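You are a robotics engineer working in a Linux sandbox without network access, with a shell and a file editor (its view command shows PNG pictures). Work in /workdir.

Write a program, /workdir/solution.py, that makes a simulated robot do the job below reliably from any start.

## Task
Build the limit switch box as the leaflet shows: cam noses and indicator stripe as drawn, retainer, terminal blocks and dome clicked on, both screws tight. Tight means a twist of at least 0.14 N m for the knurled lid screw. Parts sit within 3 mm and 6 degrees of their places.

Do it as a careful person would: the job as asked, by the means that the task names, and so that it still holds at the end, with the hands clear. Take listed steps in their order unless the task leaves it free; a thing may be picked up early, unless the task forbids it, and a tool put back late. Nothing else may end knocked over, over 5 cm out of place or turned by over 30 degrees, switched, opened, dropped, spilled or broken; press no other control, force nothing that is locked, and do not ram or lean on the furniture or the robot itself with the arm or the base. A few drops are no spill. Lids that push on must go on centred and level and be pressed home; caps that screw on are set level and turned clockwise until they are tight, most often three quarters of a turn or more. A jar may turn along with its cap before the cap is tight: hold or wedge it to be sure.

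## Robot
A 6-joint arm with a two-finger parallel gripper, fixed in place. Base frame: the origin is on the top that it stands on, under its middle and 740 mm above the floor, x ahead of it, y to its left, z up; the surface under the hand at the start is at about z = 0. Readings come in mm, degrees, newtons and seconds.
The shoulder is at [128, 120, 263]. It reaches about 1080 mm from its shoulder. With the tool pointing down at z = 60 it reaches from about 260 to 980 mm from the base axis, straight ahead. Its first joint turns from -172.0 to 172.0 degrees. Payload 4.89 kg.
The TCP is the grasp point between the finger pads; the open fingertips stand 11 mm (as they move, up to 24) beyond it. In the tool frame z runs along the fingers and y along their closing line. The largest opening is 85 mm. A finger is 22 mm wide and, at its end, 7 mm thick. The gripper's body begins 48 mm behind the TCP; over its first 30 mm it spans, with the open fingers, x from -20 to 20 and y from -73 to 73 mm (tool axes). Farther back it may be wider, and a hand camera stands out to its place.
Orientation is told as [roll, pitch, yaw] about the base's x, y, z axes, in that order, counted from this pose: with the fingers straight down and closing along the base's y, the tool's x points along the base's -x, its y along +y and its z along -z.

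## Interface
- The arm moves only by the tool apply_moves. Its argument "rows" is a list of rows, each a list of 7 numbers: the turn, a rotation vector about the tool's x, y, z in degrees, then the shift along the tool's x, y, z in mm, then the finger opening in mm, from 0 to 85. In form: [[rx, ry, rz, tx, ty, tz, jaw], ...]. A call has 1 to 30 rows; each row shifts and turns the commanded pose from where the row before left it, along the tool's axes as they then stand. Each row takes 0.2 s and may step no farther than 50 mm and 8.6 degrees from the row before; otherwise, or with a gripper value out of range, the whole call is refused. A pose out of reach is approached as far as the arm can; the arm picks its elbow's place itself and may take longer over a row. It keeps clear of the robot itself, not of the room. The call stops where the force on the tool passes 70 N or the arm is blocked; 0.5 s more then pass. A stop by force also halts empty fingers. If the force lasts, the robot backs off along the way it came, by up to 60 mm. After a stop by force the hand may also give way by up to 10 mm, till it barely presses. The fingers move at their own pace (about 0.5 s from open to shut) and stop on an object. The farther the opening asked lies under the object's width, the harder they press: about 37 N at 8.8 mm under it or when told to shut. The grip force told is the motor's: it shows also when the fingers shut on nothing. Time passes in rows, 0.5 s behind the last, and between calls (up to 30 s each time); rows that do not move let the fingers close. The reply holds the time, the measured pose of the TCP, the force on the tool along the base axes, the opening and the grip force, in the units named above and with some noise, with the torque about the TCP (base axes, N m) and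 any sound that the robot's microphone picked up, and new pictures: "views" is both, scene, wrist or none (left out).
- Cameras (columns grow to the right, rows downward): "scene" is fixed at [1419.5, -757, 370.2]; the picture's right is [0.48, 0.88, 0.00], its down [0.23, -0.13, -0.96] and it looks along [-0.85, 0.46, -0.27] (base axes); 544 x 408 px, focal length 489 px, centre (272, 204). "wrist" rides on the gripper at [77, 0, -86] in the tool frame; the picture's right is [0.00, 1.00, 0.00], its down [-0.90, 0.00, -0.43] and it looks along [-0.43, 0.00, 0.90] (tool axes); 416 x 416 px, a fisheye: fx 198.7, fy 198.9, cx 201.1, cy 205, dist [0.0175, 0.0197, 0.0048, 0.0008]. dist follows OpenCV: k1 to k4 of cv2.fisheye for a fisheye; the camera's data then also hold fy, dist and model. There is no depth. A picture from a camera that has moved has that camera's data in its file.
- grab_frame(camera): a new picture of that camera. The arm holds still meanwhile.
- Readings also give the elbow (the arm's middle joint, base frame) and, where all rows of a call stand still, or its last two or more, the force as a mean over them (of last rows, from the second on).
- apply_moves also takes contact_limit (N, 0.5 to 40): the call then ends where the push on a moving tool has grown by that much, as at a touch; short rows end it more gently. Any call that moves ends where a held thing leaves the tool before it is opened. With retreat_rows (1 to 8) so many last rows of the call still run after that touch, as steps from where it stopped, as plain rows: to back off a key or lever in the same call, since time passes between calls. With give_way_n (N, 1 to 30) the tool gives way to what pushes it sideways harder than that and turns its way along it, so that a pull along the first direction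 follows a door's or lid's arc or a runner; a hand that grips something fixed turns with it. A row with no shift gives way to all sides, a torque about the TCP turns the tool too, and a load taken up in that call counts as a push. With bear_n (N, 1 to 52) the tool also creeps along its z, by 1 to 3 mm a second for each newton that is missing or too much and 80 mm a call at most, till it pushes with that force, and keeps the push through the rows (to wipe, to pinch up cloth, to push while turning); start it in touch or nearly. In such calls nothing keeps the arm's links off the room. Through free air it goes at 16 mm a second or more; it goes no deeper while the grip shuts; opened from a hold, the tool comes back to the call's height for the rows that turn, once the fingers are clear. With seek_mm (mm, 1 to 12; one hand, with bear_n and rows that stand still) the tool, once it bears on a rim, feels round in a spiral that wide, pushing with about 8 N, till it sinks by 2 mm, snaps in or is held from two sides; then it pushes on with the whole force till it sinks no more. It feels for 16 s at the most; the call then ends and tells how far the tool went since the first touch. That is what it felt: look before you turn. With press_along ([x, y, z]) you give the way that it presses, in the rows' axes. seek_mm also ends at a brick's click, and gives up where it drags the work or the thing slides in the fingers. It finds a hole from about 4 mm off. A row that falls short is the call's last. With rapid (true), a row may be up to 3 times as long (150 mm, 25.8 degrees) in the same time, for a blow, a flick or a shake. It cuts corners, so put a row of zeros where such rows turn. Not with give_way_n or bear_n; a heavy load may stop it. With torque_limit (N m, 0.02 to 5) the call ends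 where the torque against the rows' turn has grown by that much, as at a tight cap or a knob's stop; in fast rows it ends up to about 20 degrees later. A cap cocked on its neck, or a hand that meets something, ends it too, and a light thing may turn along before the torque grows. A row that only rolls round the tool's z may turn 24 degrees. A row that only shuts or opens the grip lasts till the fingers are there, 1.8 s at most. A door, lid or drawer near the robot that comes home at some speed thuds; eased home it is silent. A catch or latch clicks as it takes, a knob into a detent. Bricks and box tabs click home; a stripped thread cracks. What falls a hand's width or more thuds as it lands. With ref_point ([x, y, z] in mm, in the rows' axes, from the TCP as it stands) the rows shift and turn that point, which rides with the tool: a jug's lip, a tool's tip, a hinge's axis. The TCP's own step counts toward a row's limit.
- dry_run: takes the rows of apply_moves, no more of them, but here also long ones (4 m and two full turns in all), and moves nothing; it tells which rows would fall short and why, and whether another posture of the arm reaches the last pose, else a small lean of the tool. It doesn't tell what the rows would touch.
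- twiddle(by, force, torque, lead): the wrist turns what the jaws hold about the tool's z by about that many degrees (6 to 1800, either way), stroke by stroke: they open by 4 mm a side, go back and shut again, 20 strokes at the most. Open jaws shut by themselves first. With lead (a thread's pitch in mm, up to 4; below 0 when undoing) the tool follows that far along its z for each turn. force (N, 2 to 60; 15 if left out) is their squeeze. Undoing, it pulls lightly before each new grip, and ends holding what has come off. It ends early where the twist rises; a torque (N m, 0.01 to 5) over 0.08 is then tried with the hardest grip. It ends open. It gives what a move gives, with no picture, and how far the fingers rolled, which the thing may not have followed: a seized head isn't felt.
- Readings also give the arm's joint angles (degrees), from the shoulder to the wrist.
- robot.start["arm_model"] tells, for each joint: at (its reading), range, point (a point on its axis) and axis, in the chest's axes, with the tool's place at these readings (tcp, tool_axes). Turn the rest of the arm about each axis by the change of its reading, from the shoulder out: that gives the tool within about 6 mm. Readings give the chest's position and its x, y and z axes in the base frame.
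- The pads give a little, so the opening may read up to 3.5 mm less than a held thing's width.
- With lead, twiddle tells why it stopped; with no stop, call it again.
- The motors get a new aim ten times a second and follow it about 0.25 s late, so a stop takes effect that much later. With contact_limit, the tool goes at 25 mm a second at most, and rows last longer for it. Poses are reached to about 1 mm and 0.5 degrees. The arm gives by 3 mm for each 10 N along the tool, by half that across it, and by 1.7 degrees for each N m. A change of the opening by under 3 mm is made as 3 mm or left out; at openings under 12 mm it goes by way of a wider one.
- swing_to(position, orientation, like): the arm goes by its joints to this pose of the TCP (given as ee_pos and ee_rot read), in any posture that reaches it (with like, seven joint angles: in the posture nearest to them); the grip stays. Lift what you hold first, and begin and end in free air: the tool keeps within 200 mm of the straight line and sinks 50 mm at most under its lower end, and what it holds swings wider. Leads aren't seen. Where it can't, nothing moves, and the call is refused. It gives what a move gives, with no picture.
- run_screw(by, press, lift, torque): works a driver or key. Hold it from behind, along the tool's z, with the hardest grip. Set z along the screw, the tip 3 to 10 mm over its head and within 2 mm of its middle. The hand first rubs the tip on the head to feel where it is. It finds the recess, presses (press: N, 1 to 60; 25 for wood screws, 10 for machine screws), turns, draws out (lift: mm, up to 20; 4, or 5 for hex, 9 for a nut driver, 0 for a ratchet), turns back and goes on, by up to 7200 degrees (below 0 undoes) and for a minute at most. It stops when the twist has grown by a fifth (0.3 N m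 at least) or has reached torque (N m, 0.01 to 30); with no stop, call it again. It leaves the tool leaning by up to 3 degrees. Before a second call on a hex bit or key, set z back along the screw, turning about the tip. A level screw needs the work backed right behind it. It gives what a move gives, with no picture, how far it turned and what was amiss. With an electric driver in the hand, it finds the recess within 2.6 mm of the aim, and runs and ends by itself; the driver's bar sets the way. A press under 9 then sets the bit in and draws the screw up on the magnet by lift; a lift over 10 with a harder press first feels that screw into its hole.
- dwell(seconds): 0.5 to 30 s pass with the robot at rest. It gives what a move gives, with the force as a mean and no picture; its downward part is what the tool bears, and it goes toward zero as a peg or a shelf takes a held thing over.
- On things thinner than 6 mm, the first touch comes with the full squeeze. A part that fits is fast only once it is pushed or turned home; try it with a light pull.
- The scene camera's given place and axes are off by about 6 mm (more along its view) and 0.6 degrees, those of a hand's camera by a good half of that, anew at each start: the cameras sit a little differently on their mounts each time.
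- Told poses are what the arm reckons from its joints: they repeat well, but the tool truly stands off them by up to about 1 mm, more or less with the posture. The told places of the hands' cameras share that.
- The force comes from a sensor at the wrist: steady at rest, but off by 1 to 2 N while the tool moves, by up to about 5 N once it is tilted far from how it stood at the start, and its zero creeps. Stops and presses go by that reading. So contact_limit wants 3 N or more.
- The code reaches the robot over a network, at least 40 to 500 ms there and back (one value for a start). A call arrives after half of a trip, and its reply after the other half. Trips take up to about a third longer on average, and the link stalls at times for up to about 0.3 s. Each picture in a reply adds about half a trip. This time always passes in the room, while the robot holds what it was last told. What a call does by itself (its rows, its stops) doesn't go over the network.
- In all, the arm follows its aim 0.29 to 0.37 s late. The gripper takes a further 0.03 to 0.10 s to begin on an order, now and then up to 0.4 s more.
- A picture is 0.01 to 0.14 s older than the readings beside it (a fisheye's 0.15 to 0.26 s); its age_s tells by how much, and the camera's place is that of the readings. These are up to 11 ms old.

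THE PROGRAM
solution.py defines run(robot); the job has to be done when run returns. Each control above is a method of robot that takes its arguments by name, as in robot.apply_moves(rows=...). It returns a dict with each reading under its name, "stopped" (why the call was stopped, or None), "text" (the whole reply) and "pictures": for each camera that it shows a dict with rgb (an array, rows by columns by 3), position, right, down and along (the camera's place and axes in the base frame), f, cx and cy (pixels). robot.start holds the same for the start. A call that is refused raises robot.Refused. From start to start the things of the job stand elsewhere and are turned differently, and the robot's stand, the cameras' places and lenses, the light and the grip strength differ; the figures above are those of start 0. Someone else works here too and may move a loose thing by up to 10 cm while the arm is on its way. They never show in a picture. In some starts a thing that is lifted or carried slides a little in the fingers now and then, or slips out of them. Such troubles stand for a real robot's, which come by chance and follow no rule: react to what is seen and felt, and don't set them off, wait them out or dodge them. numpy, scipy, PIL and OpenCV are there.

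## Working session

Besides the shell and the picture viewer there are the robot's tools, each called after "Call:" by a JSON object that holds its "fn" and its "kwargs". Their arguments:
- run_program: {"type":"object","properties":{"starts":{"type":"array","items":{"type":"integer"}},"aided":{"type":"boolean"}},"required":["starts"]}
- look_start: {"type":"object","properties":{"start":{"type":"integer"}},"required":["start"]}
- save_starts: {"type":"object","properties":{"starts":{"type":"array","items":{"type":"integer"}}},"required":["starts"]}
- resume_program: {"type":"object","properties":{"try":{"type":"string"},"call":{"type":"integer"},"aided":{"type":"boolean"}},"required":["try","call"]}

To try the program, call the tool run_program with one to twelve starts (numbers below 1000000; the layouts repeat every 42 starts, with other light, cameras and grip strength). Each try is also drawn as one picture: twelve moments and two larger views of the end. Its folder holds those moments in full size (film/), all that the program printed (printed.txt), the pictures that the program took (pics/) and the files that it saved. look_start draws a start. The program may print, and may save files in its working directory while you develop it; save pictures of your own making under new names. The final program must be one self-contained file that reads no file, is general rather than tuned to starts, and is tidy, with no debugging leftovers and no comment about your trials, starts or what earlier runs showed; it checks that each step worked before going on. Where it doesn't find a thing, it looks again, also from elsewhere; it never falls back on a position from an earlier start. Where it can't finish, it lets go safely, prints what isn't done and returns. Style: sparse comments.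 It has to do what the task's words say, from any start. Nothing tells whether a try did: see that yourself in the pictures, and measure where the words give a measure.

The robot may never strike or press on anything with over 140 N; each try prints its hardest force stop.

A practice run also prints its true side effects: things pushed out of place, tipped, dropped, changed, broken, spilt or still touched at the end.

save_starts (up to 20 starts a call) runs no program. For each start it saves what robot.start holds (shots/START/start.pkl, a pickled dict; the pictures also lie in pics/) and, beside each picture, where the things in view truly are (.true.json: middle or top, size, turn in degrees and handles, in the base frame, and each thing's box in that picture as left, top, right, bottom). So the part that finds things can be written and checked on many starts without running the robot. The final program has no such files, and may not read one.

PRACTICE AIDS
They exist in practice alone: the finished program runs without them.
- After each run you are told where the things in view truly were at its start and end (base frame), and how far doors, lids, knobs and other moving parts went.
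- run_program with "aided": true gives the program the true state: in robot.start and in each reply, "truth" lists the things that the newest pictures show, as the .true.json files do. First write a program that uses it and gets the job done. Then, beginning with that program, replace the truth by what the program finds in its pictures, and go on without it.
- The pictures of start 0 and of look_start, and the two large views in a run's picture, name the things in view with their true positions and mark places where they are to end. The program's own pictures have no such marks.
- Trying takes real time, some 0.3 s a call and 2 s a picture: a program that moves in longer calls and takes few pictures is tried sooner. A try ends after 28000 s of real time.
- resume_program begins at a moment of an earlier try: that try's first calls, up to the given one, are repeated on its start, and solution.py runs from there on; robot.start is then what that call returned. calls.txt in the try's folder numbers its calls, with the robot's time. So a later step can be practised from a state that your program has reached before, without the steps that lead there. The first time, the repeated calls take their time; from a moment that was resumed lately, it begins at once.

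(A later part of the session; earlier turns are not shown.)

```bash
cd /workdir && ls && wc -l src/*.py && cat src/50_grasp.py
```

```text
dev
pics
runs
shots
solution.py
src
start0
v
   194 src/10_geometry.py
   118 src/12_parts.py
    94 src/13_kinds.py
    46 src/15_hand.py
   245 src/20_vision.py
   155 src/25_reach.py
    98 src/30_arm.py
   195 src/40_find.py
   336 src/45_bench.py
   238 src/50_grasp.py
    57 src/55_leaflet.py
   227 src/60_handling.py
   261 src/70_builder.py
  2264 total


# ---------------------------------------------------------------- grasps

LEANS = (-44.0, 58.0)


@dataclasses.dataclass(eq=False)
class Grasp:
    """A pose of the hand on a part, and the pose that the part takes as the pads square it up."""
    tool: np.ndarray
    part: np.ndarray
    width: float
    cost: float = 0.0
    lean: float = 0.0
    end_lean: float = 0.0
    opening: float = 0.0

    @property
    def held(self):
        return inv(self.tool) @ self.part

    @property
    def end_tilt(self):
        return tilt_of(pointing_down(EZ, 0, self.end_lean) @ self.held)

    def dearer(self, cost):
        self.cost += cost
        return self


def between_pads(kind, pose, tool, tip=0.0):
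    """From where to where, along the closing line, the part lies between pads that end at this depth."""
    skin = carry(inv(tool) @ pose, kind.shape.skin)
    across = skin[(np.abs(skin[:, 0]) < PAD_HALF_WIDTH + 0.5) & (skin[:, 2] < tip + 0.3), 1]
    return np.array([across.min(), across.max()]) if len(across) else np.zeros(2)


def upright_grasp(kind, pose, yaw, height):
    """Fingers straight down, their tips at this height of the part."""
    tool = pointing_down(carry(pose, EZ * height), yaw)
    width = np.ptp(between_pads(kind, pose, tool))
    return Grasp(raised(tool, finger_tip(width)), pose, width)


def leaning_grasp(kind, pose, yaw, lean, end_lean, core, aside=0.0, higher=0.0):
    """Covers most of the core, with the pads off the table both at this lean and at the one it ends with."""
    axes = pointing_down(pose[:3, 3], yaw, lean)
    local = inv(axes) @ pose
    corners, core = carry(local, kind.shape.points), carry(local, core)
    places = core[:, 0].mean() + (np.array([aside]) if aside else np.arange(-10.0, 11.0))
    tips = np.full(len(places), core[:, 2].max() + 5)
    for angle in np.radians([lean, end_lean]):
        up = np.array([np.sin(angle), 0, -np.cos(angle)])
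        floor = (corners @ up).min() + higher + (kind.lowest if local[:3, 2] @ up > 0.99 else 1.5)
        tips = np.minimum(tips, (places * up[0] - PAD_HALF_WIDTH * abs(up[0]) - floor) / np.cos(angle))
    inside = np.minimum(PAD_HALF_WIDTH - np.abs(core[:, 0] - places[:, None]), tips[:, None] - core[:, 2])
    cover = np.clip(inside / 3 + 0.2, 0, 1).mean(1) - 0.003 * np.abs(places - core[:, 0].mean())
    best = cover.argmax()
    tool = axes @ frame((places[best], 0, tips[best]))
    sides = between_pads(kind, pose, tool)
    width = np.ptp(sides)
    cost = 60 * (1 - cover[best]) if cover[best] > 0.2 and 0 < width < 76 else np.inf
    cost += (lean ** 2 + end_lean ** 2) / 120 + 0.1 * max(0, -lean) + 2 * abs(aside) + 3 * higher
    return Grasp(tool @ frame((0, sides.mean(), -finger_tip(width))), pose, width, cost, lean, end_lean)


def square_yaws(kind, pose):
    """The yaws of the hand at which the pads meet the part squarely."""
    if kind.pinched:
        lines = [pose[:3, "xyz".index(axis)] for axis in kind.pinched]
    elif abs(pose[2, 2]) > 0.9:
        return np.arange(0, 360, 15)
    else:
        lines = [np.cross(pose[:3, 2], EZ)] + [pose[:3, 2]] * (kind not in (SCREW, SHAFT))
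    return [np.degrees(np.arctan2(-x, y)) + flip for x, y, z in lines if abs(z) < 0.5 for flip in (0, 180)]


def squared_up(kind, pose, slants):
    """Yaws of the hand, each with its slant to the part and the pose into which the pads turn the part."""
    slants = (0,) if abs(pose[2, 2]) > 0.9 and not kind.pinched else slants
    for square, slant in itertools.product(square_yaws(kind, pose), slants):
        yield square + slant, abs(slant), nudged(pose, np.r_[0, 0, 0, 0, 0, slant], carry(pose, kind.core.mean(0)))


def turning_grasps(kind, pose):
    """Grasps by which a lying part can be turned upright, or an upturned one at least on its side."""
    for yaw, slant, squared in squared_up(kind, pose, (0,) if kind in (SCREW, SHAFT) else (0, 12, -12)):
        x, y, z = pointing_down(EZ, yaw)[:3, :3].T @ squared[:3, 2]
        needed = np.degrees(np.arctan2(x, -z))
        if abs(y) < 0.25 and abs(needed) > 15:
            for lean, turn in itertools.product(range(-40, 57, 8), (needed, needed - 360 * np.sign(needed))):
                end_lean = np.clip(lean + turn, *LEANS)
                if abs(end_lean - lean) >= min(abs(turn) - 10, 88):
                    yield leaning_grasp(kind, squared, yaw, lean, end_lean, kind.core).dearer(0.9 * slant)


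def carrying_grasps(kind, pose, cramped):
    """Grasps by which the part can be carried as it lies; for a cramped spot also ones at its edge."""
    shifts = list(itertools.product((0, 5, -5, 9, -9), (0, 3, 6))) if cramped else [(0, 0)]
    leans = (0, -16, 16, 32) if cramped else range(-40, 57, 8)
    yaws = squared_up(kind, pose, (0, 12, -12, 25, -25, 38, -38))
    for (yaw, slant, squared), lean, shift in itertools.product(yaws, leans, shifts):
        yield leaning_grasp(kind, squared, yaw, lean, lean, kind.core, *shift).dearer(0.9 * slant)
    if cramped and kind is SCREW:
        for square, lean, shift in itertools.product(square_yaws(kind, pose), leans, shifts):
            yield leaning_grasp(kind, pose, square, lean, lean, kind.core - 33 * EZ, *shift)


def face_grasps(pose):
    """Grasps that pinch the head of a lying screw between its two faces, just over the shank."""
    head, (x, y, z) = carry(pose, SCREW.core.mean(0)), pose[:3, 2]
    level = nudged(pose, np.r_[0, 0, 0, unit(np.array([-y, x, 0])) * np.degrees(np.arcsin(z))], head)
    width = np.ptp(SCREW.held)
    for flip, lean in itertools.product((0, 180), (0, -15, 15, -28, 28)):
        tool = pointing_down(head + EZ * (3.5 + max(0, -14 * z)), np.degrees(np.arctan2(-x, y)) + flip, lean)
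        yield Grasp(tool @ frame((0, 0, -finger_tip(width))), level, width, 45 + abs(lean), lean, lean)


def fits_in(room, kind, pose, grasp, reserve=1.0):
    """Opens the grasp as wide as the neighbours let it and adds the cost of a tight spot; False if it has no room."""
    tools = np.array([grasp.tool, raised(grasp.tool, 20), raised(grasp.tool, 40)])
    if not (room.is_untried(grasp.tool) and room.arm_fits(tools, reserve).all()):
        return False
    span = min(2 * np.abs(between_pads(kind, pose, grasp.tool, finger_tip(grasp.width))).max(), grasp.width + 22)
    for extra, cost in ((14, 0), (9, 10), (5, 25)):
        grasp.opening = min(85, round(span + extra))
        points = np.vstack([hand_points(grasp.opening), hand_points(round(grasp.width))])
        body = points[points[:, 2] < -30]
        if room.clearance(tools[:1], points, room.tight) > 0.3 and room.clearance(tools[:1], body, room.tight) > 6:
            grasp.cost += cost + 15 * (room.clearance(tools[:1], points, room.roomy)[0] < 0)
            return room.route(room.hub, tools[-1], points) is not None
    return False


def cheapest(grasps, possible):
    """The cheapest grasp that passes a check which may add to its cost."""
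    best = None
    for grasp in sorted(grasps, key=lambda grasp: grasp.cost):
        if grasp.cost >= (best.cost if best else np.inf):
            break
        if possible(grasp) and (not best or grasp.cost < best.cost):
            best = grasp
    return best


def seat_for(step, box, held, room, reserve=1.0):
    """The part's seat, turned within its symmetry so that the hand has room there; None if it has none."""
    seat, period = box @ step.seat, step.kind.period
    turns = wrap(np.array(step.hands) - yaw_of(step.seat @ inv(held) @ DOWN))
    if period:
        turns = (turns - wrap(turns, period))[np.abs(wrap(turns, period)) < 16]
    seats = np.array([seat @ flat(yaw=turn) for turn in turns]).reshape(-1, 4, 4)
    tools = seats @ inv(held)
    if not len(tools):
        return None
    free = room.arm_fits(tools, reserve) & room.arm_fits(flat(z=step.entry + 10) @ tools, reserve)
    costs = np.abs(posture(tools)[2])
    if tilt_of(tools[0] @ DOWN) > 15:
        points = hand_points(30)
        spare = room.clearance(tools, points[points[:, 2] < -15], room.tight)
        free &= spare > 3 + 3 * reserve
        costs -= 10 * np.minimum(spare, 25)
    return seats[np.where(free, costs, np.inf).argmin()] if free.any() else None


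def fitting_grasp(step, pose, box, room):
    """A grasp by which the part can be taken from where it lies and fitted without putting it down."""
    kind = step.kind
    if tilt_of(pose) < 10:
        yaws = square_yaws(kind, pose)
        grasps = [upright_grasp(kind, pose, yaw, step.tips) for yaw in yaws]
        for grasp, last in zip(grasps, posture(np.array([grasp.tool for grasp in grasps]))[2]):
            grasp.cost = 0.05 * abs(last)
    else:
        grasps = [grasp for grasp in (turning_grasps(kind, pose) if kind in (SCREW, SHAFT) else ())
                  if grasp.end_lean < 0 and grasp.end_tilt < 2]

    def possible(grasp):
        return seat_for(step, box, grasp.held, room) is not None and fits_in(room, kind, pose, grasp)

    return cheapest(grasps, possible)


def staging_grasp(kind, pose, room):
    """A grasp by which the part can be put where, or turned so that, it is easier to take."""
    for cramped in (False, True):
        grasps = list(carrying_grasps(kind, pose, cramped))
        if (kind not in (SCREW, SHAFT) or tilt_of(pose) > 135) and not cramped:
            grasps += turning_grasps(kind, pose)
        elif kind is SCREW and tilt_of(pose) < 135:
            grasps += face_grasps(pose)
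        grasps = [grasp.dearer(grasp.end_tilt + 150 * (grasp.end_tilt > 15)) for grasp in grasps]
        best = cheapest(grasps, lambda grasp: fits_in(room, kind, pose, grasp, 0.4 if cramped else 1))
        if best:
            return best
    return None


def dragging(kind, pose, room):
    """From where to where the closed fingertips can draw a part away from its neighbours; None if they can't."""
    corners = carry(pose, kind.shape.points)
    top = corners[corners[:, 2] > corners[:, 2].max() - 1].mean(0)
    distances = np.minimum(room.distances(corners[:, 2].min() + 6), 25)
    shifts = shift_grid(36, 9)
    gains = [room.height(distances, corners + shift * np.array([0.3, 0.6, 1])[:, None, None]).mean() for shift in shifts]
    points = hand_points(0)
    for shift in shifts[np.argsort(gains)[::-1][:6]]:
        for lean, yaw in itertools.product((0, -15, 15, 30), range(0, 360, 20)):
            tip = top + EZ * PAD_HALF_WIDTH * abs(np.sin(np.radians(lean)))
            start = pointing_down(tip, yaw, lean) @ frame((0, 0, -finger_tip(0)))
            tools = np.array([start, frame(shift / 2) @ start, frame(shift) @ start, raised(start, 40)])
            if (room.arm_fits(tools, 0.4).all() and room.clearance(tools, points, room.tight).min() > 1
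                    and room.is_untried(start) and room.route(room.hub, tools[-1], points)):
                return start, shift
    return None


def free_spots(kind, hand, held, lean, opening, room, places):
    """Poses of the hand that set the part down at one of these places, those farthest from all else first."""
    gaps = [room.height(room.distances(level), places) for level in (1, 32)]
    size = np.linalg.norm(kind.shape.points[:, :2] - kind.shape.middle[:2], axis=1).max()
    radius = np.linalg.norm((places - SHOULDER)[:, :2], axis=1)
    costs = (2 * np.maximum(0, 65 + size - gaps[0]) + np.maximum(0, 130 + size - gaps[1])
             + np.maximum(0, np.abs(radius - 600) - 130) + 0.1 * np.linalg.norm(places - hand[:3, 3], axis=1))
    costs[gaps[0] < size + 22] = np.inf
    points = hand_points(opening)
    for place in places[np.argsort(costs)[:min(60, np.isfinite(costs).sum())]]:
        tools = []
        for yaw in range(0, 360, 20):
            tool = pointing_down((0, 0, 0), yaw, lean)
            corners = carry(tool @ held, kind.shape.points)
            tools.append(placed(tool, place - np.r_[corners.mean(0)[:2], corners[:, 2].min()]))
        tools = np.array(tools)
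        spare = room.clearance(tools, points[points[:, 2] < -30], room.roomy)
        free = room.arm_fits(tools) & room.arm_fits(flat(z=40) @ tools) & (spare > 8)
        turns = np.abs(posture(tools)[2] - posture(hand[None])[2])
        yield from filter(room.is_untried, tools[free][np.argsort((turns - 10 * np.minimum(spare, 25))[free])[:6]])
```

```bash
cd /workdir && cat src/60_handling.py && cat dev/t_plan.py
```

```text
# ---------------------------------------------------------------- taking and putting down

class Mishap(Exception):
    """A step went wrong in a way that a fresh attempt may mend."""


class Handler:
    """Takes things, watches them in the fingers and sets them down."""

    def __init__(self, arm, bench):
        self.arm, self.bench = arm, bench
        self.load = self.held = self.doubted = None
        self.width = self.lean = 0.0
        self.leaflet_home, self.leaflet_offset = None, (0, 0, 0)

    def travel(self, goal, room):
        points = hand_points(round(self.width if self.load else self.arm.jaw))
        if self.load:
            skin = self.load.shape.skin[::7]
            points = np.vstack([points, carry(self.held, np.vstack([skin, skin - 30 * EZ * (self.load.kind is SHAFT)]))])
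        path = room.route(self.arm.aim, goal, points)
        if path is None:
            raise OutOfReach("the arm finds no free way")
        arrived = self.arm.reach(*path)
        self.check_grip()
        if not arrived:
            self.bench.failed.append(raised(goal, -35))
            raise Mishap("the arm was stopped on its way")

    def lift(self, height):
        self.arm.reach(raised(self.arm.aim, height), speed=120)
        self.check_grip()

    def touch_down(self, goal, speed=20, limit=5):
        """Moves gently toward the goal; tells how far over it the hand has stopped."""
        self.arm.move(goal, speed=speed, contact_limit=limit)
        self.check_grip()
        return self.arm.pose[2, 3] - goal[2, 3]

    def check_grip(self):
        """The opening tells when the part has left the fingers or has sunk to where it is narrower."""
        arm, thing = self.arm, self.load
        if not thing or arm.opening > self.width - 1.5:
            return
        if arm.opening < max(3, arm.jaw + 1):
            self.load = None
            self.bench.unsettled.append(arm.pose[:3, 3])
            self.bench.things += [thing] * (thing.kind is SHAFT)
            raise Mishap(f"the {thing.kind.name} has left the fingers")
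        self.width, pose = arm.opening, arm.pose @ self.held
        sunk = next((depth for depth in range(40) if self.width + 1.5 > np.ptp(
            between_pads(thing.kind, raised(pose, -depth), arm.pose, finger_tip(self.width)))), 0)
        self.held = inv(arm.pose) @ raised(pose, -sunk - 2)
        raise Mishap(f"the {thing.kind.name} has sunk in the fingers")

    def confirm(self, thing):
        """From over the part: the motion that takes its known pose to where it truly lies."""
        view, screens = self.bench.look(), self.bench.screens(thing)
        seen, score = locate(thing.shape, [thing.pose], [view], 5, screens)
        note('pre', round(score, 2), round(thing.score, 2), seen[:3, 3] - thing.pose[:3, 3])  #dev
        if score > 0.5 * thing.score and apart(seen, thing.pose)[0] < 2.5:
            seen = refine(thing.shape, thing.pose, [view, *thing.views], NEAR_TABLE, screens)
            turns = thing.kind.period or tilt_of(seen) > 10
            return seen @ inv(thing.pose) if turns else frame(seen[:3, 3] - thing.pose[:3, 3])
        if self.doubted is not None and apart(self.doubted, thing.pose)[0] < 1.5:
            return np.eye(4)
        self.doubted = thing.pose
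        sketch(view, [(thing.shape, thing.pose)])  #dev
        raise Mishap(f"the {thing.kind.name} is not where it was")

    def take(self, thing, grasp):
        """Closes the fingers on a part; tells whether it sits squarely between them."""
        arm, bench = self.arm, self.bench
        arm.jaw = float(grasp.opening)
        self.travel(raised(grasp.tool, 40), bench.room())
        shift = self.confirm(thing)
        tool = shift @ grasp.tool
        tool[2, 3] = grasp.tool[2, 3] + np.clip(tool[2, 3] - grasp.tool[2, 3], -0.5, 1)
        arm.reach(raised(tool, 28))
        if not arm.move(tool, speed=25, contact_limit=6, settle=2) and arm.pose[2, 3] > tool[2, 3] + 1.5:
            self.lift(40)
            bench.unsettled.append(thing.middle)
            bench.failed.append(tool)
            raise Mishap(f"the fingers met something beside the {thing.kind.name}")
        arm.grip(grasp.width - thing.kind.squeeze)
        note('closed', round(grasp.width, 1), arm.opening, arm.reply['grasp_force'])  #dev
        if not max(2, grasp.width - 5) < arm.opening < grasp.opening - 2:
            self.let_go(grasp.opening, 40)
            bench.failed.append(tool)
            raise Mishap(f"the fingers did not close on the {thing.kind.name}")
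        self.load, self.width, self.lean = thing, arm.opening, grasp.lean
        self.held = inv(arm.pose) @ shift @ grasp.part
        self.held[1, 3] = grasp.held[1, 3]
        bench.things.remove(thing)
        return arm.opening < grasp.width + 2

    def best_hold(self, view, axes, spread, turns=(0,), swings=(0,), shifts=(0,), **options):
        """The part's likeliest place in the fingers, sought about the hand's axes, and how much it explains."""
        shape, expected = self.load.shape, view.tool @ self.held
        pivot = carry(expected, self.load.kind.core.mean(0))
        guesses = [nudged(expected, np.r_[0, 0, 0, axes @ (0, swing, turn)], pivot) for turn in turns for swing in swings]
        guesses = scan(shape, guesses, [view], np.outer(shifts, axes[:, 0]), keep=5)
        fits = [refine(shape, pose, [view], np.array(spread), axes=axes, **options) for pose in guesses]
        lengths = np.array([np.ptp(view.project(carry(pose, shape.points))[:, 1]) for pose in (expected, *fits)])
        ratings = np.array([match_score(shape, pose, [view]) - 0.25 for pose in fits]) * lengths[1:] / lengths[0]
        change = inv(view.tool) @ fits[ratings.argmax()]  #dev
        note('hold', len(shifts), round(ratings.max() + .25, 2), change[:3, 3] - self.held[:3, 3], turn_of(change @ inv(self.held)))  #dev
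        sketch(view, [(shape, fits[ratings.argmax()])])  #dev
        return inv(view.tool) @ fits[ratings.argmax()], ratings.max()

    def measure_load(self):
        """Just after closing, the part's height is known, so one picture tells its place in the fingers."""
        view = self.bench.look()
        turns = np.arange(-9, 9.1, 1.5) if self.load.kind is SCREW else (0,)
        self.held, _ = self.best_hold(view, (view.tool @ spin(EY, -self.lean))[:3, :3], (0.6, 0.3, 0.1, 0.1, 0.1, 2),
                                      turns, screens=self.bench.screens(self.load))

    def has_slid(self):
        """Whether the latest picture shows the part plainly better at another place in the fingers."""
        view, kind = self.bench.latest, self.load.kind
        axes, turns = view.tool[:3, :3], np.arange(-8, 8.1, 2) if kind is SCREW else (0,)
        self.held, rating = self.best_hold(view, axes, (0.15, 0.3, 0.05, 0.1, 0.1, 1), turns, reaches=(2, 1.5))
        swings = range(-24, 25, 3) if kind in (SCREW, LID) else (0,)
        held, better = self.best_hold(view, axes, (1, 0.3, 0.1, 0.1, 1, 2), (0,), swings, np.arange(-10, 10.1, 0.7))
        moved = np.linalg.norm(carry(held, kind.shape.points) - carry(self.held, kind.shape.points), axis=1).max()
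        if moved > 1.5 and better > rating + 0.1:
            self.held = held
            return True
        return False

    def let_go(self, opening, height):
        self.load = None
        self.arm.grip(opening)
        self.lift(height)

    def set_down(self, tool):
        """Stands the part on the table with the hand at this pose."""
        thing = self.load
        self.travel(raised(tool, 32), self.bench.room())
        if self.touch_down(raised(tool, -3), 25, 4) > 14:
            self.bench.failed.append(tool)
            self.lift(35)
            self.bench.unsettled.append(tool[:3, 3])
            raise Mishap("something lies where a part was to be put down")
        thing.pose, thing.score, thing.views = self.arm.pose @ self.held, 0.0, ()
        self.bench.things.append(thing)
        self.let_go(self.width + 10, 45)

    def put_aside(self, lean, suits=lambda pose: True):
        """Sets the part down at a free place, if possible in a pose that suits what comes next."""
        kind, bench = self.load.kind, self.bench
        spots = free_spots(kind, self.arm.aim, self.held, lean, round(self.width) + 10, bench.room(), bench.places)
        tools = list(itertools.islice(spots, 150))
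        for tool in itertools.chain((tool for tool in tools if suits(tool @ self.held)), tools):
            with contextlib.suppress(OutOfReach):
                return self.set_down(tool)
        raise Stuck(f"there is no free place for the {kind.name}")

    def bear(self, force, rows, **options):
        """Pushes straight down with this force."""
        self.arm.send(rows, bear_n=force, press_along=(-self.arm.pose[2, :3]).tolist(), **options)
        self.arm.lose_aim()
        self.check_grip()

    def drag_clear(self, thing):
        """Draws a part that can't be gripped where it lies into the open."""
        arm, bench = self.arm, self.bench
        vague = [other for other in bench.things if other.colour is not None and not other.kind]
        plan = (dragging(thing.kind, thing.pose, bench.room(thing))
                or dragging(thing.kind, thing.pose, bench.room(thing, *vague)))
        if not plan:
            raise OutOfReach(f"the {thing.kind.name} can't be reached")
        start, shift = plan
        note('drag', shift)  #dev
        arm.jaw = 0.0
        self.travel(raised(start, 40), bench.room())
        self.touch_down(raised(start, -3), 25, 4)
        self.bear(5, [STILL] * 2 + arm.rows([frame(shift) @ arm.aim], 15))
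        self.lift(40)
        bench.things.remove(thing)
        bench.unsettled.append(thing.middle)

    def slide_leaflet(self, way):
        """Takes the leaflet by its upper edge and moves it through these offsets."""
        arm, bench = self.arm, self.bench
        for _ in range(3):
            with contextlib.suppress(Mishap):
                bench.locate_leaflet()
                poses = np.array([bench.leaflet, *(slid(self.leaflet_home, *offset) for offset in way)])
                grip = min(LEAFLET_GRIP, LEAFLET_GRIP @ flat(yaw=180),
                           key=lambda grip: np.abs(posture(poses @ grip)[2]).max())
                start, *tools = poses @ grip
                arm.jaw = 50.0
                self.travel(start @ frame((0, 0, -50)), bench.room())
                held = arm.move(start, speed=25, contact_limit=6)
                if held:
                    arm.grip(0)
                    held = 1 < arm.opening < 12
                if held:
                    note('leaflet held', arm.opening, arm.force)  #dev
                    arm.move(raised(start, 3), speed=25)
                    held = arm.move(*(raised(tool, 3) for tool in tools), speed=25, contact_limit=15)
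                    arm.move(placed(arm.aim, [*arm.aim[:2, 3], start[2, 3]]), speed=25, settle=2)
                    bench.leaflet = flat(*(arm.pose @ inv(grip))[:2, 3], 0, yaw_of(arm.pose @ inv(grip)))
                arm.grip(50)
                arm.reach(arm.aim @ frame((0, 0, -55)), speed=100)
                if held:
                    self.leaflet_offset = way[-1]
                    return bench.locate_leaflet()
        raise Stuck("the leaflet could not be moved")

    def make_way(self):
        """Moves the leaflet aside if the upper arm would strike it; tells whether it did."""
        if not any(self.leaflet_offset):
            self.leaflet_home = self.bench.leaflet
        way = leaflet_way(self.leaflet_home, self.leaflet_offset, self.bench.box.pose, self.bench.things)
        note('way', way)  #dev
        if way:
            self.slide_leaflet(way)
        return bool(way)

    def put_leaflet_back(self):
        along, back, yaw = self.leaflet_offset
        if along > 20 or back or yaw:
            self.slide_leaflet([(35, back, yaw), (15, 0, 0)])
exec(open('/workdir/dev/lib.py').read());exec(open('/workdir/dev/world.py').read())
for s in map(int,sys.argv[1:]):
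    t0=time.time();b=world(s);out=[];home=b.leaflet;off=(0,0,0)
    for _ in range(2):
        way=leaflet_way(home,off,b.box.pose,b.things)
        if way: off=way[-1];b.leaflet=slid(home,*off);out.append(f'WAY {off} {time.time()-t0:.0f}s')
    b.mark_places()
    for step in STEPS:
        th=next((t for t in b.things if t.kind is step.kind and not t.fixed),None)
        if th is None: continue
        for rnd in range(4):
            room=b.room(th);g=fitting_grasp(step,th.pose,b.box.pose,room);rho=round(np.linalg.norm((th.middle-SHOULDER)[:2]))
            h=g or staging_grasp(th.kind,th.pose,room)
            if h is None: out.append(f'NONE {th.kind.name} {rho}');break
            if room.route(raised(pointing_down(b.box.pose[:3,3]),200),raised(h.tool,40),hand_points(h.opening)) is None: out.append(f'NOWAY {th.kind.name} {rho}')
            if not g and th.kind is SCREW: out.append(f'stage {round(h.cost)} w{h.width:.0f}')
            if g:
                end=seat_for(step,b.box.pose,g.held,room)@inv(g.held)
                if room.route(raised(g.tool,40),raised(end,step.entry+8),hand_points(g.opening)) is None: out.append(f'NOROUTE {th.kind.name}')
                if rnd>1 or (rnd and th.kind is SCREW): out.append(f'{th.kind.name[:8]} x{rnd}')
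                break
            T=list(itertools.islice(free_spots(th.kind,h.tool,h.held,h.end_lean,h.opening,room,b.places),150))
            suits=lambda p: (th.kind is not SCREW and tilt_of(p)>10) or fitting_grasp(step,p,b.box.pose,room)
            sp=next((t for t in itertools.chain((t for t in T if suits(t@h.held)),T) if room.route(raised(h.tool,30),raised(t,32),hand_points(h.opening)) is not None),None)
            if sp is None: out.append(f'NOSPOT {th.kind.name} {rho} {len(T)}');break
            th.pose=sp@h.held
            if tilt_of(th.pose)<15: th.pose=flat(*th.pose[:2,3],0,yaw_of(th.pose))
        else: out.append(f'LOOP {th.kind.name}')
        th.pose=b.box.pose@step.seat;th.fixed=True
    print(s,f'{time.time()-t0:.0f}s',' | '.join(out),flush=True)
```

```bash
cd /workdir && cat src/70_builder.py && cat src/25_reach.py && cat dev/world.py dev/make.py
```

```text
# ---------------------------------------------------------------- building

class Builder(Handler):
    """Works through the leaflet."""

    def __init__(self, robot):
        arm = Arm(robot)
        super().__init__(arm, Bench(arm))
        self.done = self.retries = 0
        self.at_seat = self.tight = False

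    def explore(self):
        bench = self.bench
        views = bench.find_fixtures(bench.look_around())
        views = bench.survey(places_within(bench.box.pose, 1080, 680), views)
        bench.take_stock(views)
        if self.make_way():
            views = bench.survey(places_within(bench.box.pose, 1080, 680))
        bench.calibrate()
        bench.update_large(views)
        bench.take_stock(views)
        bench.mark_places()
        self.make_way()

    def build(self):
        if self.bench.box is None:  #dev
            self.explore()
            checkpoint(self)  #dev
        for step in STEPS[self.done:]:
            self.fit(step)
            self.done += 1
            checkpoint(self)  #dev

    def clear_up(self):
        """Puts down what is held, puts the leaflet back and takes the hand away."""
        if self.load:
            with contextlib.suppress(Mishap, Stuck):
                self.put_aside(self.lean)
        if self.load:
            self.arm.move(placed(self.arm.aim, self.arm.aim[:3, 3] * [1, 1, 0]), speed=25, contact_limit=4)
            self.let_go(self.width + 10, 60)
        self.put_leaflet_back()
        self.lift(max(0, 220 - self.arm.aim[2, 3]))

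    def fit(self, step):
        """Fits one part, mending what goes wrong on the way."""
        thing, drives, setbacks, self.retries = None, 0, 0, 0
        for _ in range(16):
            self.at_seat = thing is not None
            try:
                if thing is None:
                    drives = 0
                    if step.kind is DRUM:
                        self.square_shaft()
                    self.fetch(step)
                    self.insert(step)
                elif step.forced and drives < 3 and self.is_within(step, thing, step.forced + 2):
                    drives += 1
                    self.tighten(step, thing) if step.kind is SCREW else self.press_on(step)
                elif step.kind is SCREW and drives:
                    break
                else:
                    drives = 0
                    self.take_back(step, thing)
                    self.insert(step)
            except (Mishap, OutOfReach) as mishap:
                note('MISHAP', mishap)  #dev
                self.recover(step)
                if isinstance(mishap, OutOfReach) and (self.load or not self.make_way()):
                    setbacks += 1
                    if setbacks > 2:
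                        raise
            if thing in self.bench.things:
                self.bench.things.remove(thing)
            thing = self.inspect(step) if self.at_seat and not self.load else None
            if thing and self.is_home(step, thing, drives):
                thing.fixed = True
                self.bench.unsettled.clear()
                self.bench.failed.clear()
                return
        raise Stuck(f"the {step.kind.name} could not be fitted")

    def recover(self, step):
        """Puts the part down for a fresh grip; the shaft, which can only be laid flat, gets more tries first."""
        self.retries += 1
        if self.load and (step.kind is not SHAFT or self.retries % 3 == 0):
            self.at_seat = False
            with contextlib.suppress(Mishap):
                self.put_aside(self.lean or 50 * (step.kind is SHAFT))

    def is_within(self, step, thing, height):
        """Whether the part stands straight on its seat, or no more than this over it."""
        offset = inv(self.bench.box.pose @ step.seat) @ thing.pose
        turned = abs(wrap(yaw_of(offset), step.kind.period)) if step.kind.period else 0
        return np.hypot(*offset[:2, 3]) < 2.2 and offset[2, 3] < height and tilt_of(offset) < 5 and turned < 5

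    def is_home(self, step, thing, drives):
        if step.kind is SCREW:
            return self.tight and drives and self.is_within(step, thing, 2.8)
        if step.clicks:
            return self.is_within(step, thing, 2.5 if self.arm.clicked else 1.0) and (self.arm.clicked or drives > 2)
        return self.is_within(step, thing, 1.2 if step.forced else 2.6) and (drives or not step.forced)

    def fetch(self, step):
        """Ends with the part in the fingers, held so that it can be fitted."""
        bench, kind = self.bench, step.kind

        def suits(pose):
            needs_turning = tilt_of(pose) > 10 and kind not in (SCREW, SHAFT)
            return needs_turning or fitting_grasp(step, pose, bench.box.pose, room)

        for _ in range(8):
            if self.load:
                return
            thing = bench.find(kind)
            room = bench.room(thing)
            note('found', kind.name, thing.pose[:3, 3], round(yaw_of(thing.pose)), round(tilt_of(thing.pose)), round(thing.score, 2))  #dev
            sketch(thing.views[0], [(thing.shape, thing.pose)])  #dev
            fitting = fitting_grasp(step, thing.pose, bench.box.pose, room)
            grasp = fitting or staging_grasp(kind, thing.pose, room)
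            if not grasp:
                if not self.make_way():
                    self.drag_clear(thing)
                continue
            note('fitting' if fitting else 'staging', round(grasp.cost), round(grasp.lean), round(grasp.end_lean), grasp.opening)  #dev
            square = self.take(thing, grasp)
            if fitting and square:
                self.measure_load()
                return self.lift(40)
            self.lift(30)
            self.put_aside(grasp.end_lean if square else grasp.lean, suits)
        raise Stuck(f"the {kind.name} can't be brought into a pose in which it can be taken")

    def take_back(self, step, thing):
        """Lifts off a part that has stuck on its way."""
        yaws = yaw_of(thing.pose) - yaw_of(step.seat) + np.array(step.hands)
        grasps = [upright_grasp(step.kind, thing.pose, yaw, step.tips) for yaw in yaws]
        grasp = min(grasps, key=lambda grasp: abs(posture(grasp.tool[None])[2][0]))
        grasp.opening = round(grasp.width + 7)
        self.take(thing, grasp)
        self.measure_load()
        self.lift(max(10, step.entry + 10 - (inv(self.bench.box.pose @ step.seat) @ thing.pose)[2, 3]))

    def insert(self, step):
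        arm, bench = self.arm, self.bench
        room = bench.room()
        seat = seat_for(step, bench.box.pose, self.held, room, reserve=0.1)
        if seat is None:
            raise Mishap("the hand has no room at the seat")
        self.travel(raised(seat @ inv(self.held), step.entry + 8), room)
        self.at_seat = True
        bench.look()
        if step.kind is not SHAFT and self.has_slid() and self.retries < 5:
            raise Mishap(f"the {step.kind.name} has slid in the fingers")
        goal = bench.drift([(self.load.shape, arm.pose @ self.held)]) @ seat @ inv(self.held)
        arm.reach(raised(goal, step.entry + 3))
        arm.clicked = False
        if not self.feel_in(step, goal):
            self.lift(step.entry + 10 - (arm.pose[2, 3] - goal[2, 3]))
            self.held = self.held @ flat(yaw=90 * (step.kind is SHAFT))
            raise Mishap(f"the {step.kind.name} does not go in")
        self.press([step.push], goal)
        self.let_go(self.width + 6, step.entry + 25)

    def feel_in(self, step, goal):
        """Lowers the part until only the last stretch is left, feeling for the way where it catches."""
        arm, tries, last = self.arm, 0, np.inf
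        while tries < 4:
            gap = self.touch_down(placed(arm.aim, [*arm.aim[:2, 3], goal[2, 3] - 3])) - 3
            note('gap', round(gap, 1), arm.pose[:2, 3] - goal[:2, 3])  #dev
            if gap < max(step.forced + 1.5, 7 if step.kind is SHAFT else 2.6):
                return True
            tries, last = (tries if gap > last - 3 else 0) + 1, gap
            if tries % 2 or not step.kind.period:
                self.bear(10, [STILL] * 3, seek_mm=3 + tries)
            else:
                self.bear(8, [[0, 0, tries * turn / 2, 0, 0, 0] for turn in (1, 1, -1, -1, -1, -1, 1, 1) for _ in range(2)])
            self.bear(2, [STILL] * 4)
        return False

    def press(self, forces, goal):
        for force in forces:
            self.bear(force, [STILL] * 8)
            note('press', force, round(self.arm.pose[2, 3] - goal[2, 3], 1), self.arm.clicked)  #dev
            if self.arm.clicked:
                break
        self.bear(2, [STILL] * 5)

    def press_on(self, step):
        """Presses a part home with the closed fingertips."""
        seat = self.bench.box.pose @ step.seat
        top = carry(seat, EZ * step.kind.shape.points[:, 2].max()) + EZ * finger_tip(0)
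        tools = np.array([pointing_down(top, yaw_of(self.bench.box.pose) + hand) for hand in step.hands])
        tool = tools[np.abs(posture(tools)[2]).argmin()]
        self.arm.jaw = 0.0
        self.travel(raised(tool, step.forced + 8), self.bench.room())
        self.touch_down(raised(tool, -3))
        self.press((18, 30, 42, 52), tool)
        self.lift(40)

    def inspect(self, step):
        """The part as it stands on or over its seat; None if it isn't there."""
        bench, shape = self.bench, step.kind.shape
        seat = bench.box.pose @ step.seat
        thing = Thing(shape, seat, step.kind)
        bench.things.append(thing)
        views, screens = bench.look_closely(thing), bench.screens(thing)
        guesses = [raised(seat, height) for height in np.arange(-3, step.entry + 3, 1.5)]
        spread = np.array([1, 1, 1, 1, 1, 3 * bool(step.kind.period)])
        thing.pose, thing.score = locate(shape, guesses, views, 5, screens, spread, keep=4)
        if thing.score < 0.3 and step.kind is SCREW:
            thing.pose, thing.score = locate(shape, guesses[:8], views, 14, screens, spread * [1, 1, 1, 4, 4, 1], keep=4)
        thing.views = views
        note('inspect', step.kind.name, round(thing.score, 2), (inv(seat) @ thing.pose)[:3, 3], turn_of(inv(seat) @ thing.pose))  #dev
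        for view in views: sketch(view, [(shape, thing.pose, screens)])  #dev
        if thing.score > 0.3:
            return thing
        bench.things.remove(thing)
        bench.unsettled.append(seat[:3, 3])
        return None

    def square_shaft(self):
        """Pinches the shaft's square top, which turns it and the cams true to the box."""
        box = self.bench.box.pose
        tools = np.array([pointing_down(carry(box, EZ * (96 + finger_tip(6))), yaw_of(box) + turn)
                          for turn in range(0, 360, 90)])
        tool = tools[np.abs(posture(tools)[2]).argmin()]
        if not self.load:
            self.arm.jaw = 18.0
            self.travel(raised(tool, 22), self.bench.room())
            if self.touch_down(tool) < 3:
                self.arm.grip(2)
            self.let_go(18, 30)

    def tighten(self, step, thing):
        """Turns the screw by its knurled head; it is tight when the twist is reached twice running."""
        arm, box = self.arm, self.bench.box.pose
        pose = placed(box, [*(box @ step.seat)[:2, 3], thing.pose[2, 3]])
        grasps = [upright_grasp(SCREW, pose, yaw_of(box) + turn, step.tips) for turn in range(0, 360, 90)]
        grasp = min(grasps, key=lambda grasp: abs(posture(grasp.tool[None])[2][0]))
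        arm.jaw = grasp.width + 10
        self.travel(raised(grasp.tool, 25), self.bench.room())
        self.touch_down(grasp.tool)
        self.tight = (arm.twiddle(1800) or arm.twiddle(1800)) and arm.twiddle(30)
        self.lift(40)


def run(robot):
    builder = Builder(robot)
    restore(builder)  #dev
    for stage in (builder.build, builder.clear_up):
        try:
            stage()
        except (Stuck, Mishap, robot.Refused) as problem:
            print(f"Trouble: {problem}.")
    if builder.done < len(STEPS):
        print("Not fitted:", ", ".join(step.kind.name for step in STEPS[builder.done:]))
    else:
        print("The limit switch box is built.")


# ---------------------------------------------------------------- reach and free space

SHOULDER = np.array([60.0, 0.0, 263.0])
UPPER_ARM, FOREARM, WRIST_SIDE, WRIST_LINK, HAND_LENGTH = 425.0, 392.0, 134.0, 100.0, 242.0
MAST, MAST_BEARING = np.array([-67.0, -170.0]), -107.0
LINK_RADII = np.repeat([60, 50, 56, 44, 54, 44], [2, 10, 5, 10, 3, 16])


def posture(tools):
    """For a stack of tool poses: which are in reach, the first and last joint's angles, and points in the links."""
    pointing = tools[:, :3, 2]
    wrist = tools[:, :3, 3] - HAND_LENGTH * pointing - SHOULDER
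    radius = np.hypot(wrist[:, 0], wrist[:, 1])
    first = np.arctan2(wrist[:, 1], wrist[:, 0]) - np.arcsin(np.minimum(WRIST_SIDE / radius, 1))
    ahead = np.c_[np.cos(first), np.sin(first), 0 * first]
    side = np.cross(EZ, ahead)
    link = unit(np.cross(pointing, side))
    bend = wrist - WRIST_LINK * link
    out, up = (bend * ahead).sum(1), bend[:, 2]
    span = np.hypot(out, up)
    cosine = (span ** 2 + UPPER_ARM ** 2 - FOREARM ** 2) / (2 * span * UPPER_ARM)
    rise = np.arctan2(up, out) + np.arccos(np.clip(cosine, -1, 1))
    elbow = UPPER_ARM * (np.cos(rise)[:, None] * ahead + np.sin(rise)[:, None] * EZ)
    across = tools[:, :3, 0]
    last = np.degrees(np.arctan2((np.cross(across, link) * pointing).sum(1), -(link * across).sum(1)))
    inner = bend - 127 * side
    runs = [(130 * side, 158 * side, 2), (0.1 * elbow + 138 * side, 0.94 * elbow + 138 * side, 10),
            (elbow + 150 * side, elbow + 27 * side, 5), (elbow + 7 * side, inner + 0.1 * (inner - elbow), 13),
            (inner - 30 * side, bend, 6), (bend - 45 * link, wrist - 20 * link, 5),
            (wrist - 45 * pointing, wrist + 70 * pointing, 5)]
    links = np.concatenate([np.linspace(a, b, n, axis=1) for a, b, n in runs], axis=1) + SHOULDER
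    in_reach = (span < 812) & (span > 157) & (radius > 190) & (np.abs(last) < 168)
    in_reach &= (np.linalg.norm(links[..., :2] - MAST, axis=2) > LINK_RADII + 48).all(1)
    in_reach &= np.degrees(first) > MAST_BEARING
    return in_reach, np.degrees(first), last, links


def pointing_down(position, yaw=0.0, lean=0.0):
    """A tool pose; a positive lean, about the closing line, lifts the camera's side."""
    return flat(*position, yaw) @ spin(EY, lean) @ DOWN


def bearing_of(point):
    return np.degrees(np.arctan2(point[1] - SHOULDER[1], point[0] - SHOULDER[0]))


def around_base(bearing, radius, z):
    angle = np.radians(bearing)
    return np.array([SHOULDER[0] + radius * np.cos(angle), SHOULDER[1] + radius * np.sin(angle), z])


def sweep(start, goal):
    """Poses, a third of a row apart, that swing round the base and keep the last joint within its range."""
    ends = []
    for tool, _, first, last in zip((start, goal), *posture(np.array([start, goal]))[:3]):
        wrist = tool[:3, 3] - HAND_LENGTH * tool[:3, 2]
        swing = unit(np.cross(tool[:3, 2], EZ)) * tilt_of(tool @ DOWN)
        twist = first - last + wrap(yaw_of(frame(turn=-swing) @ tool @ DOWN) - first + last)
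        ends.append([bearing_of(wrist), np.linalg.norm((wrist - SHOULDER)[:2]), tool[2, 3], twist, *swing])

    def between(n):
        values = np.linspace(*ends, n + 1)
        tools = np.tile(np.eye(4), (n + 1, 1, 1))
        turn = Rotation.from_rotvec(values[:, 4:], degrees=True) * Rotation.from_rotvec(values[:, 3:4] * EZ, True)
        tools[:, :3, :3] = turn.as_matrix() @ DOWN[:3, :3]
        tools[:, :3, 3] = around_base(*values[:, :3].T).T + HAND_LENGTH * tools[:, :3, 2] * [1, 1, 0]
        return tools

    rough = between(6)
    rows = 6 * np.max([apart(a, b) for a, b in zip(rough, rough[1:])] / np.array([47, 8.1]))
    return between(3 * max(1, int(np.ceil(rows))))


def board_gap(leaflet, points):
    """How far the points are from the leaflet's board."""
    local = carry(inv(leaflet @ BOARD), points) - [0, BOARD_SIZE[1] / 2, -2.5]
    return np.linalg.norm(np.maximum(np.abs(local) - [*BOARD_SIZE / 2, 2.5], 0), axis=-1)


ROBOT_BODY = (Shape().prism(rect(280, 356, x=13, y=-41), 68, 100, 0).prism(circle(80, 60), 100, 330, 0)
              .prism(circle(120), 0, 68, 0))


class Room:
    """Heights of all that stands on the table, widened by margins for the fingers, for travel and for the links."""
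    CELL, CORNER, SIZE = 2.0, np.array([-400.0, -1250.0]), (1250, 850)
    UNSEEN_HEIGHT = 45.0

    def __init__(self, things, leaflet, bearing, failed):
        self.leaflet, self.failed = leaflet, failed
        self.hub = pointing_down(around_base(bearing, 560, 330), bearing)
        heights = self.paint([(ROBOT_BODY, np.eye(4)), *things])
        self.wide = np.kron(widened(widened(heights, 3)[2::5, 2::5], 4), np.ones((5, 5), np.float32))
        heights = np.maximum(heights, widened(self.paint([(LEAFLET_BULK, leaflet)]), 2))
        self.tight = widened(heights, 1)
        self.roomy = widened(self.tight, 4)

    def paint(self, things):
        heights = np.zeros(self.SIZE, np.float32)
        pieces = [carry(pose, corners) for shape, pose in things for corners in shape.corners]
        for piece in sorted(pieces, key=lambda corners: corners[:, 2].max()):
            outline = np.round(hull((piece[:, :2] - self.CORNER) / self.CELL) * 16).astype(np.int32)
            cv2.fillConvexPoly(heights, outline, float(piece[:, 2].max() + 1), shift=4)
        return heights

    def height(self, layer, points):
        cells = np.round((points[..., :2] - self.CORNER) / self.CELL).astype(int)
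        return layer[np.clip(cells[..., 1], 0, self.SIZE[0] - 1), np.clip(cells[..., 0], 0, self.SIZE[1] - 1)]

    def distances(self, level):
        """A layer that tells how far each place is from anything that reaches this height."""
        return cv2.distanceTransform((self.tight < level).astype(np.uint8), cv2.DIST_L2, 5) * self.CELL

    def clearance(self, tools, points, layer, floor=0.0):
        """How high the lowest of these tool-frame points stays over the things, for each tool pose."""
        world = points @ tools[:, :3, :3].transpose(0, 2, 1) + tools[:, None, :3, 3]
        return (world[..., 2] - np.maximum(self.height(layer, world), floor)).min(1)

    def arm_fits(self, tools, reserve=1.0):
        """Which poses the arm can take; the reserve is for those that are chosen ahead and may yet shift a little."""
        in_reach, _, last, links = posture(tools)
        over = links[..., 2] - self.height(self.wide, links) - LINK_RADII
        return (in_reach & (np.abs(last) < 168 - 4 * reserve) & (over[:, 5:] > 6 + 3 * reserve).all(1)
                & (board_gap(self.leaflet, links) > LINK_RADII + 12 + 12 * reserve).all(1))

    def is_untried(self, tool):
        """Whether this pose of the hand is unlike those in which something has gone wrong."""
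        return all(np.greater(apart(tool, other), (25, 14)).any() for other in self.failed)

    def route(self, start, goal, points):
        """Poses that lead up from the start, across and down to the goal; None where there is no free way."""
        lowest = max(start[2, 3], goal[2, 3])
        for height in (lowest, *np.arange(lowest + 15, max(460, lowest + 100), 20)):
            up, down = self.climb(start, height), self.climb(goal, height)
            if up and down:
                corners = up + down[::-1]
                legs = [sweep(a, b) for a, b in zip(corners, corners[1:])]
                tools = np.concatenate(legs)
                if (self.arm_fits(tools[1:], 0).all()
                        and self.clearance(tools, points, self.roomy, self.UNSEEN_HEIGHT).min() > 8):
                    return [up[0], *(tool for leg in legs for tool in leg[3::3]), goal]
        return None

    def climb(self, tool, height):
        """Straight up as far as the arm reaches, then up and toward the middle of its reach."""
        straight = np.array([raised(tool, rise) for rise in np.linspace(0, height - tool[2, 3], 12)])
        in_reach = posture(straight)[0]
        if in_reach[1:].all():
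            return [straight[-1]]
        inward = around_base(bearing_of(tool[:3, 3]), 560, tool[2, 3]) - tool[:3, 3]
        pulled = np.array([frame(inward * share) @ straight[-1] for share in np.linspace(0.05, 1, 20)])
        fits = self.arm_fits(pulled)
        return [straight[np.argmin(in_reach[1:])], pulled[fits.argmax()]] if fits.any() else None
from truth import truth
LP={s:p[0] for s,p in pickle.load(open('/workdir/dev/leaflets.pkl','rb')).items()}
for s,(x,y,w) in {3:(602,-89,4),7:(451,-134,-5),8:(582,-118,-2),13:(693,11,-46),25:(765,18,-53),28:(491,-81,3),41:(504,-167,-2),34:(378,-141,7)}.items(): LP[s]=flat(x,y,0,w)
NAMES={'shaft bush':BUSH,'cam shaft':SHAFT,'red cam':RED_CAM,'cam spacer':SPACER,'green cam':GREEN_CAM,'microswitch':SWITCH,'switch insulator':INSULATOR,'switch box lid':LID,'indicator drum':DRUM,'switch retainer':RETAINER,'grey terminal block':GREY_BLOCK,'blue terminal block':BLUE_BLOCK,'yellow terminal block':YELLOW_BLOCK,'knurled lid screw':SCREW,'clear dome':DOME}
def world(s,sign=1):
    T=truth(s);sh=[t for t in T if t['name']=='cam shaft'][0];S=flat(*sh['centre'][:2],0,sh['yaw']);H=S@flat(-165,-115)
    b=Bench(None);b.box=Thing(HOUSING,H,fixed=True);b.stand=Thing(STAND,S,fixed=True);b.things=[b.box,b.stand]
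    L=LP[s];d=inv(H)@L
    b.leaflet=L if abs(d[1,3]-235)<60 and abs(yaw_of(d))<15 else H@flat(-40,230)
    for t in T:
        k=NAMES[t['name']];P=flat(yaw=t['yaw']-(k is SCREW)*(90+180*(t['tilt']>90)))@spin(EX,sign*t['tilt']);P[:3,3]=t['centre']-carry(P,k.shape.middle)
        if t['tilt']==0: P[2,3]=t['foot_top_z'][0]
        if k is SCREW: P[2,3]+=8.6-carry(P,(0,0,61))[2]
        b.things.append(Thing(k.shape,P,k))
    return b
"""make.py final | dev [stop] | resume RUN DONE [stop]"""
import sys,glob,pickle,re
src=''.join(open(f).read() for f in sorted(glob.glob('/workdir/src/*.py')))
a=sys.argv[1:]
if a[0]=='final':
    src=''.join(l for l in src.splitlines(True) if not l.rstrip().endswith('#dev'))
else:
    src+=open('/workdir/dev/harness.py').read();rest=a[1:]
    if a[0]=='resume':
        S=pickle.load(open(f'/workdir/runs/{a[1]}/log.pkl','rb'))['states'][int(a[2])];src+=f'STATE={S!r}\n';print('resume at call',S['call']);rest=a[3:]
    if rest: src+=f'STOP_AFTER[0]={rest[0]}\n'
compile(src,'solution.py','exec');open('/workdir/solution.py','w').write(src)
```

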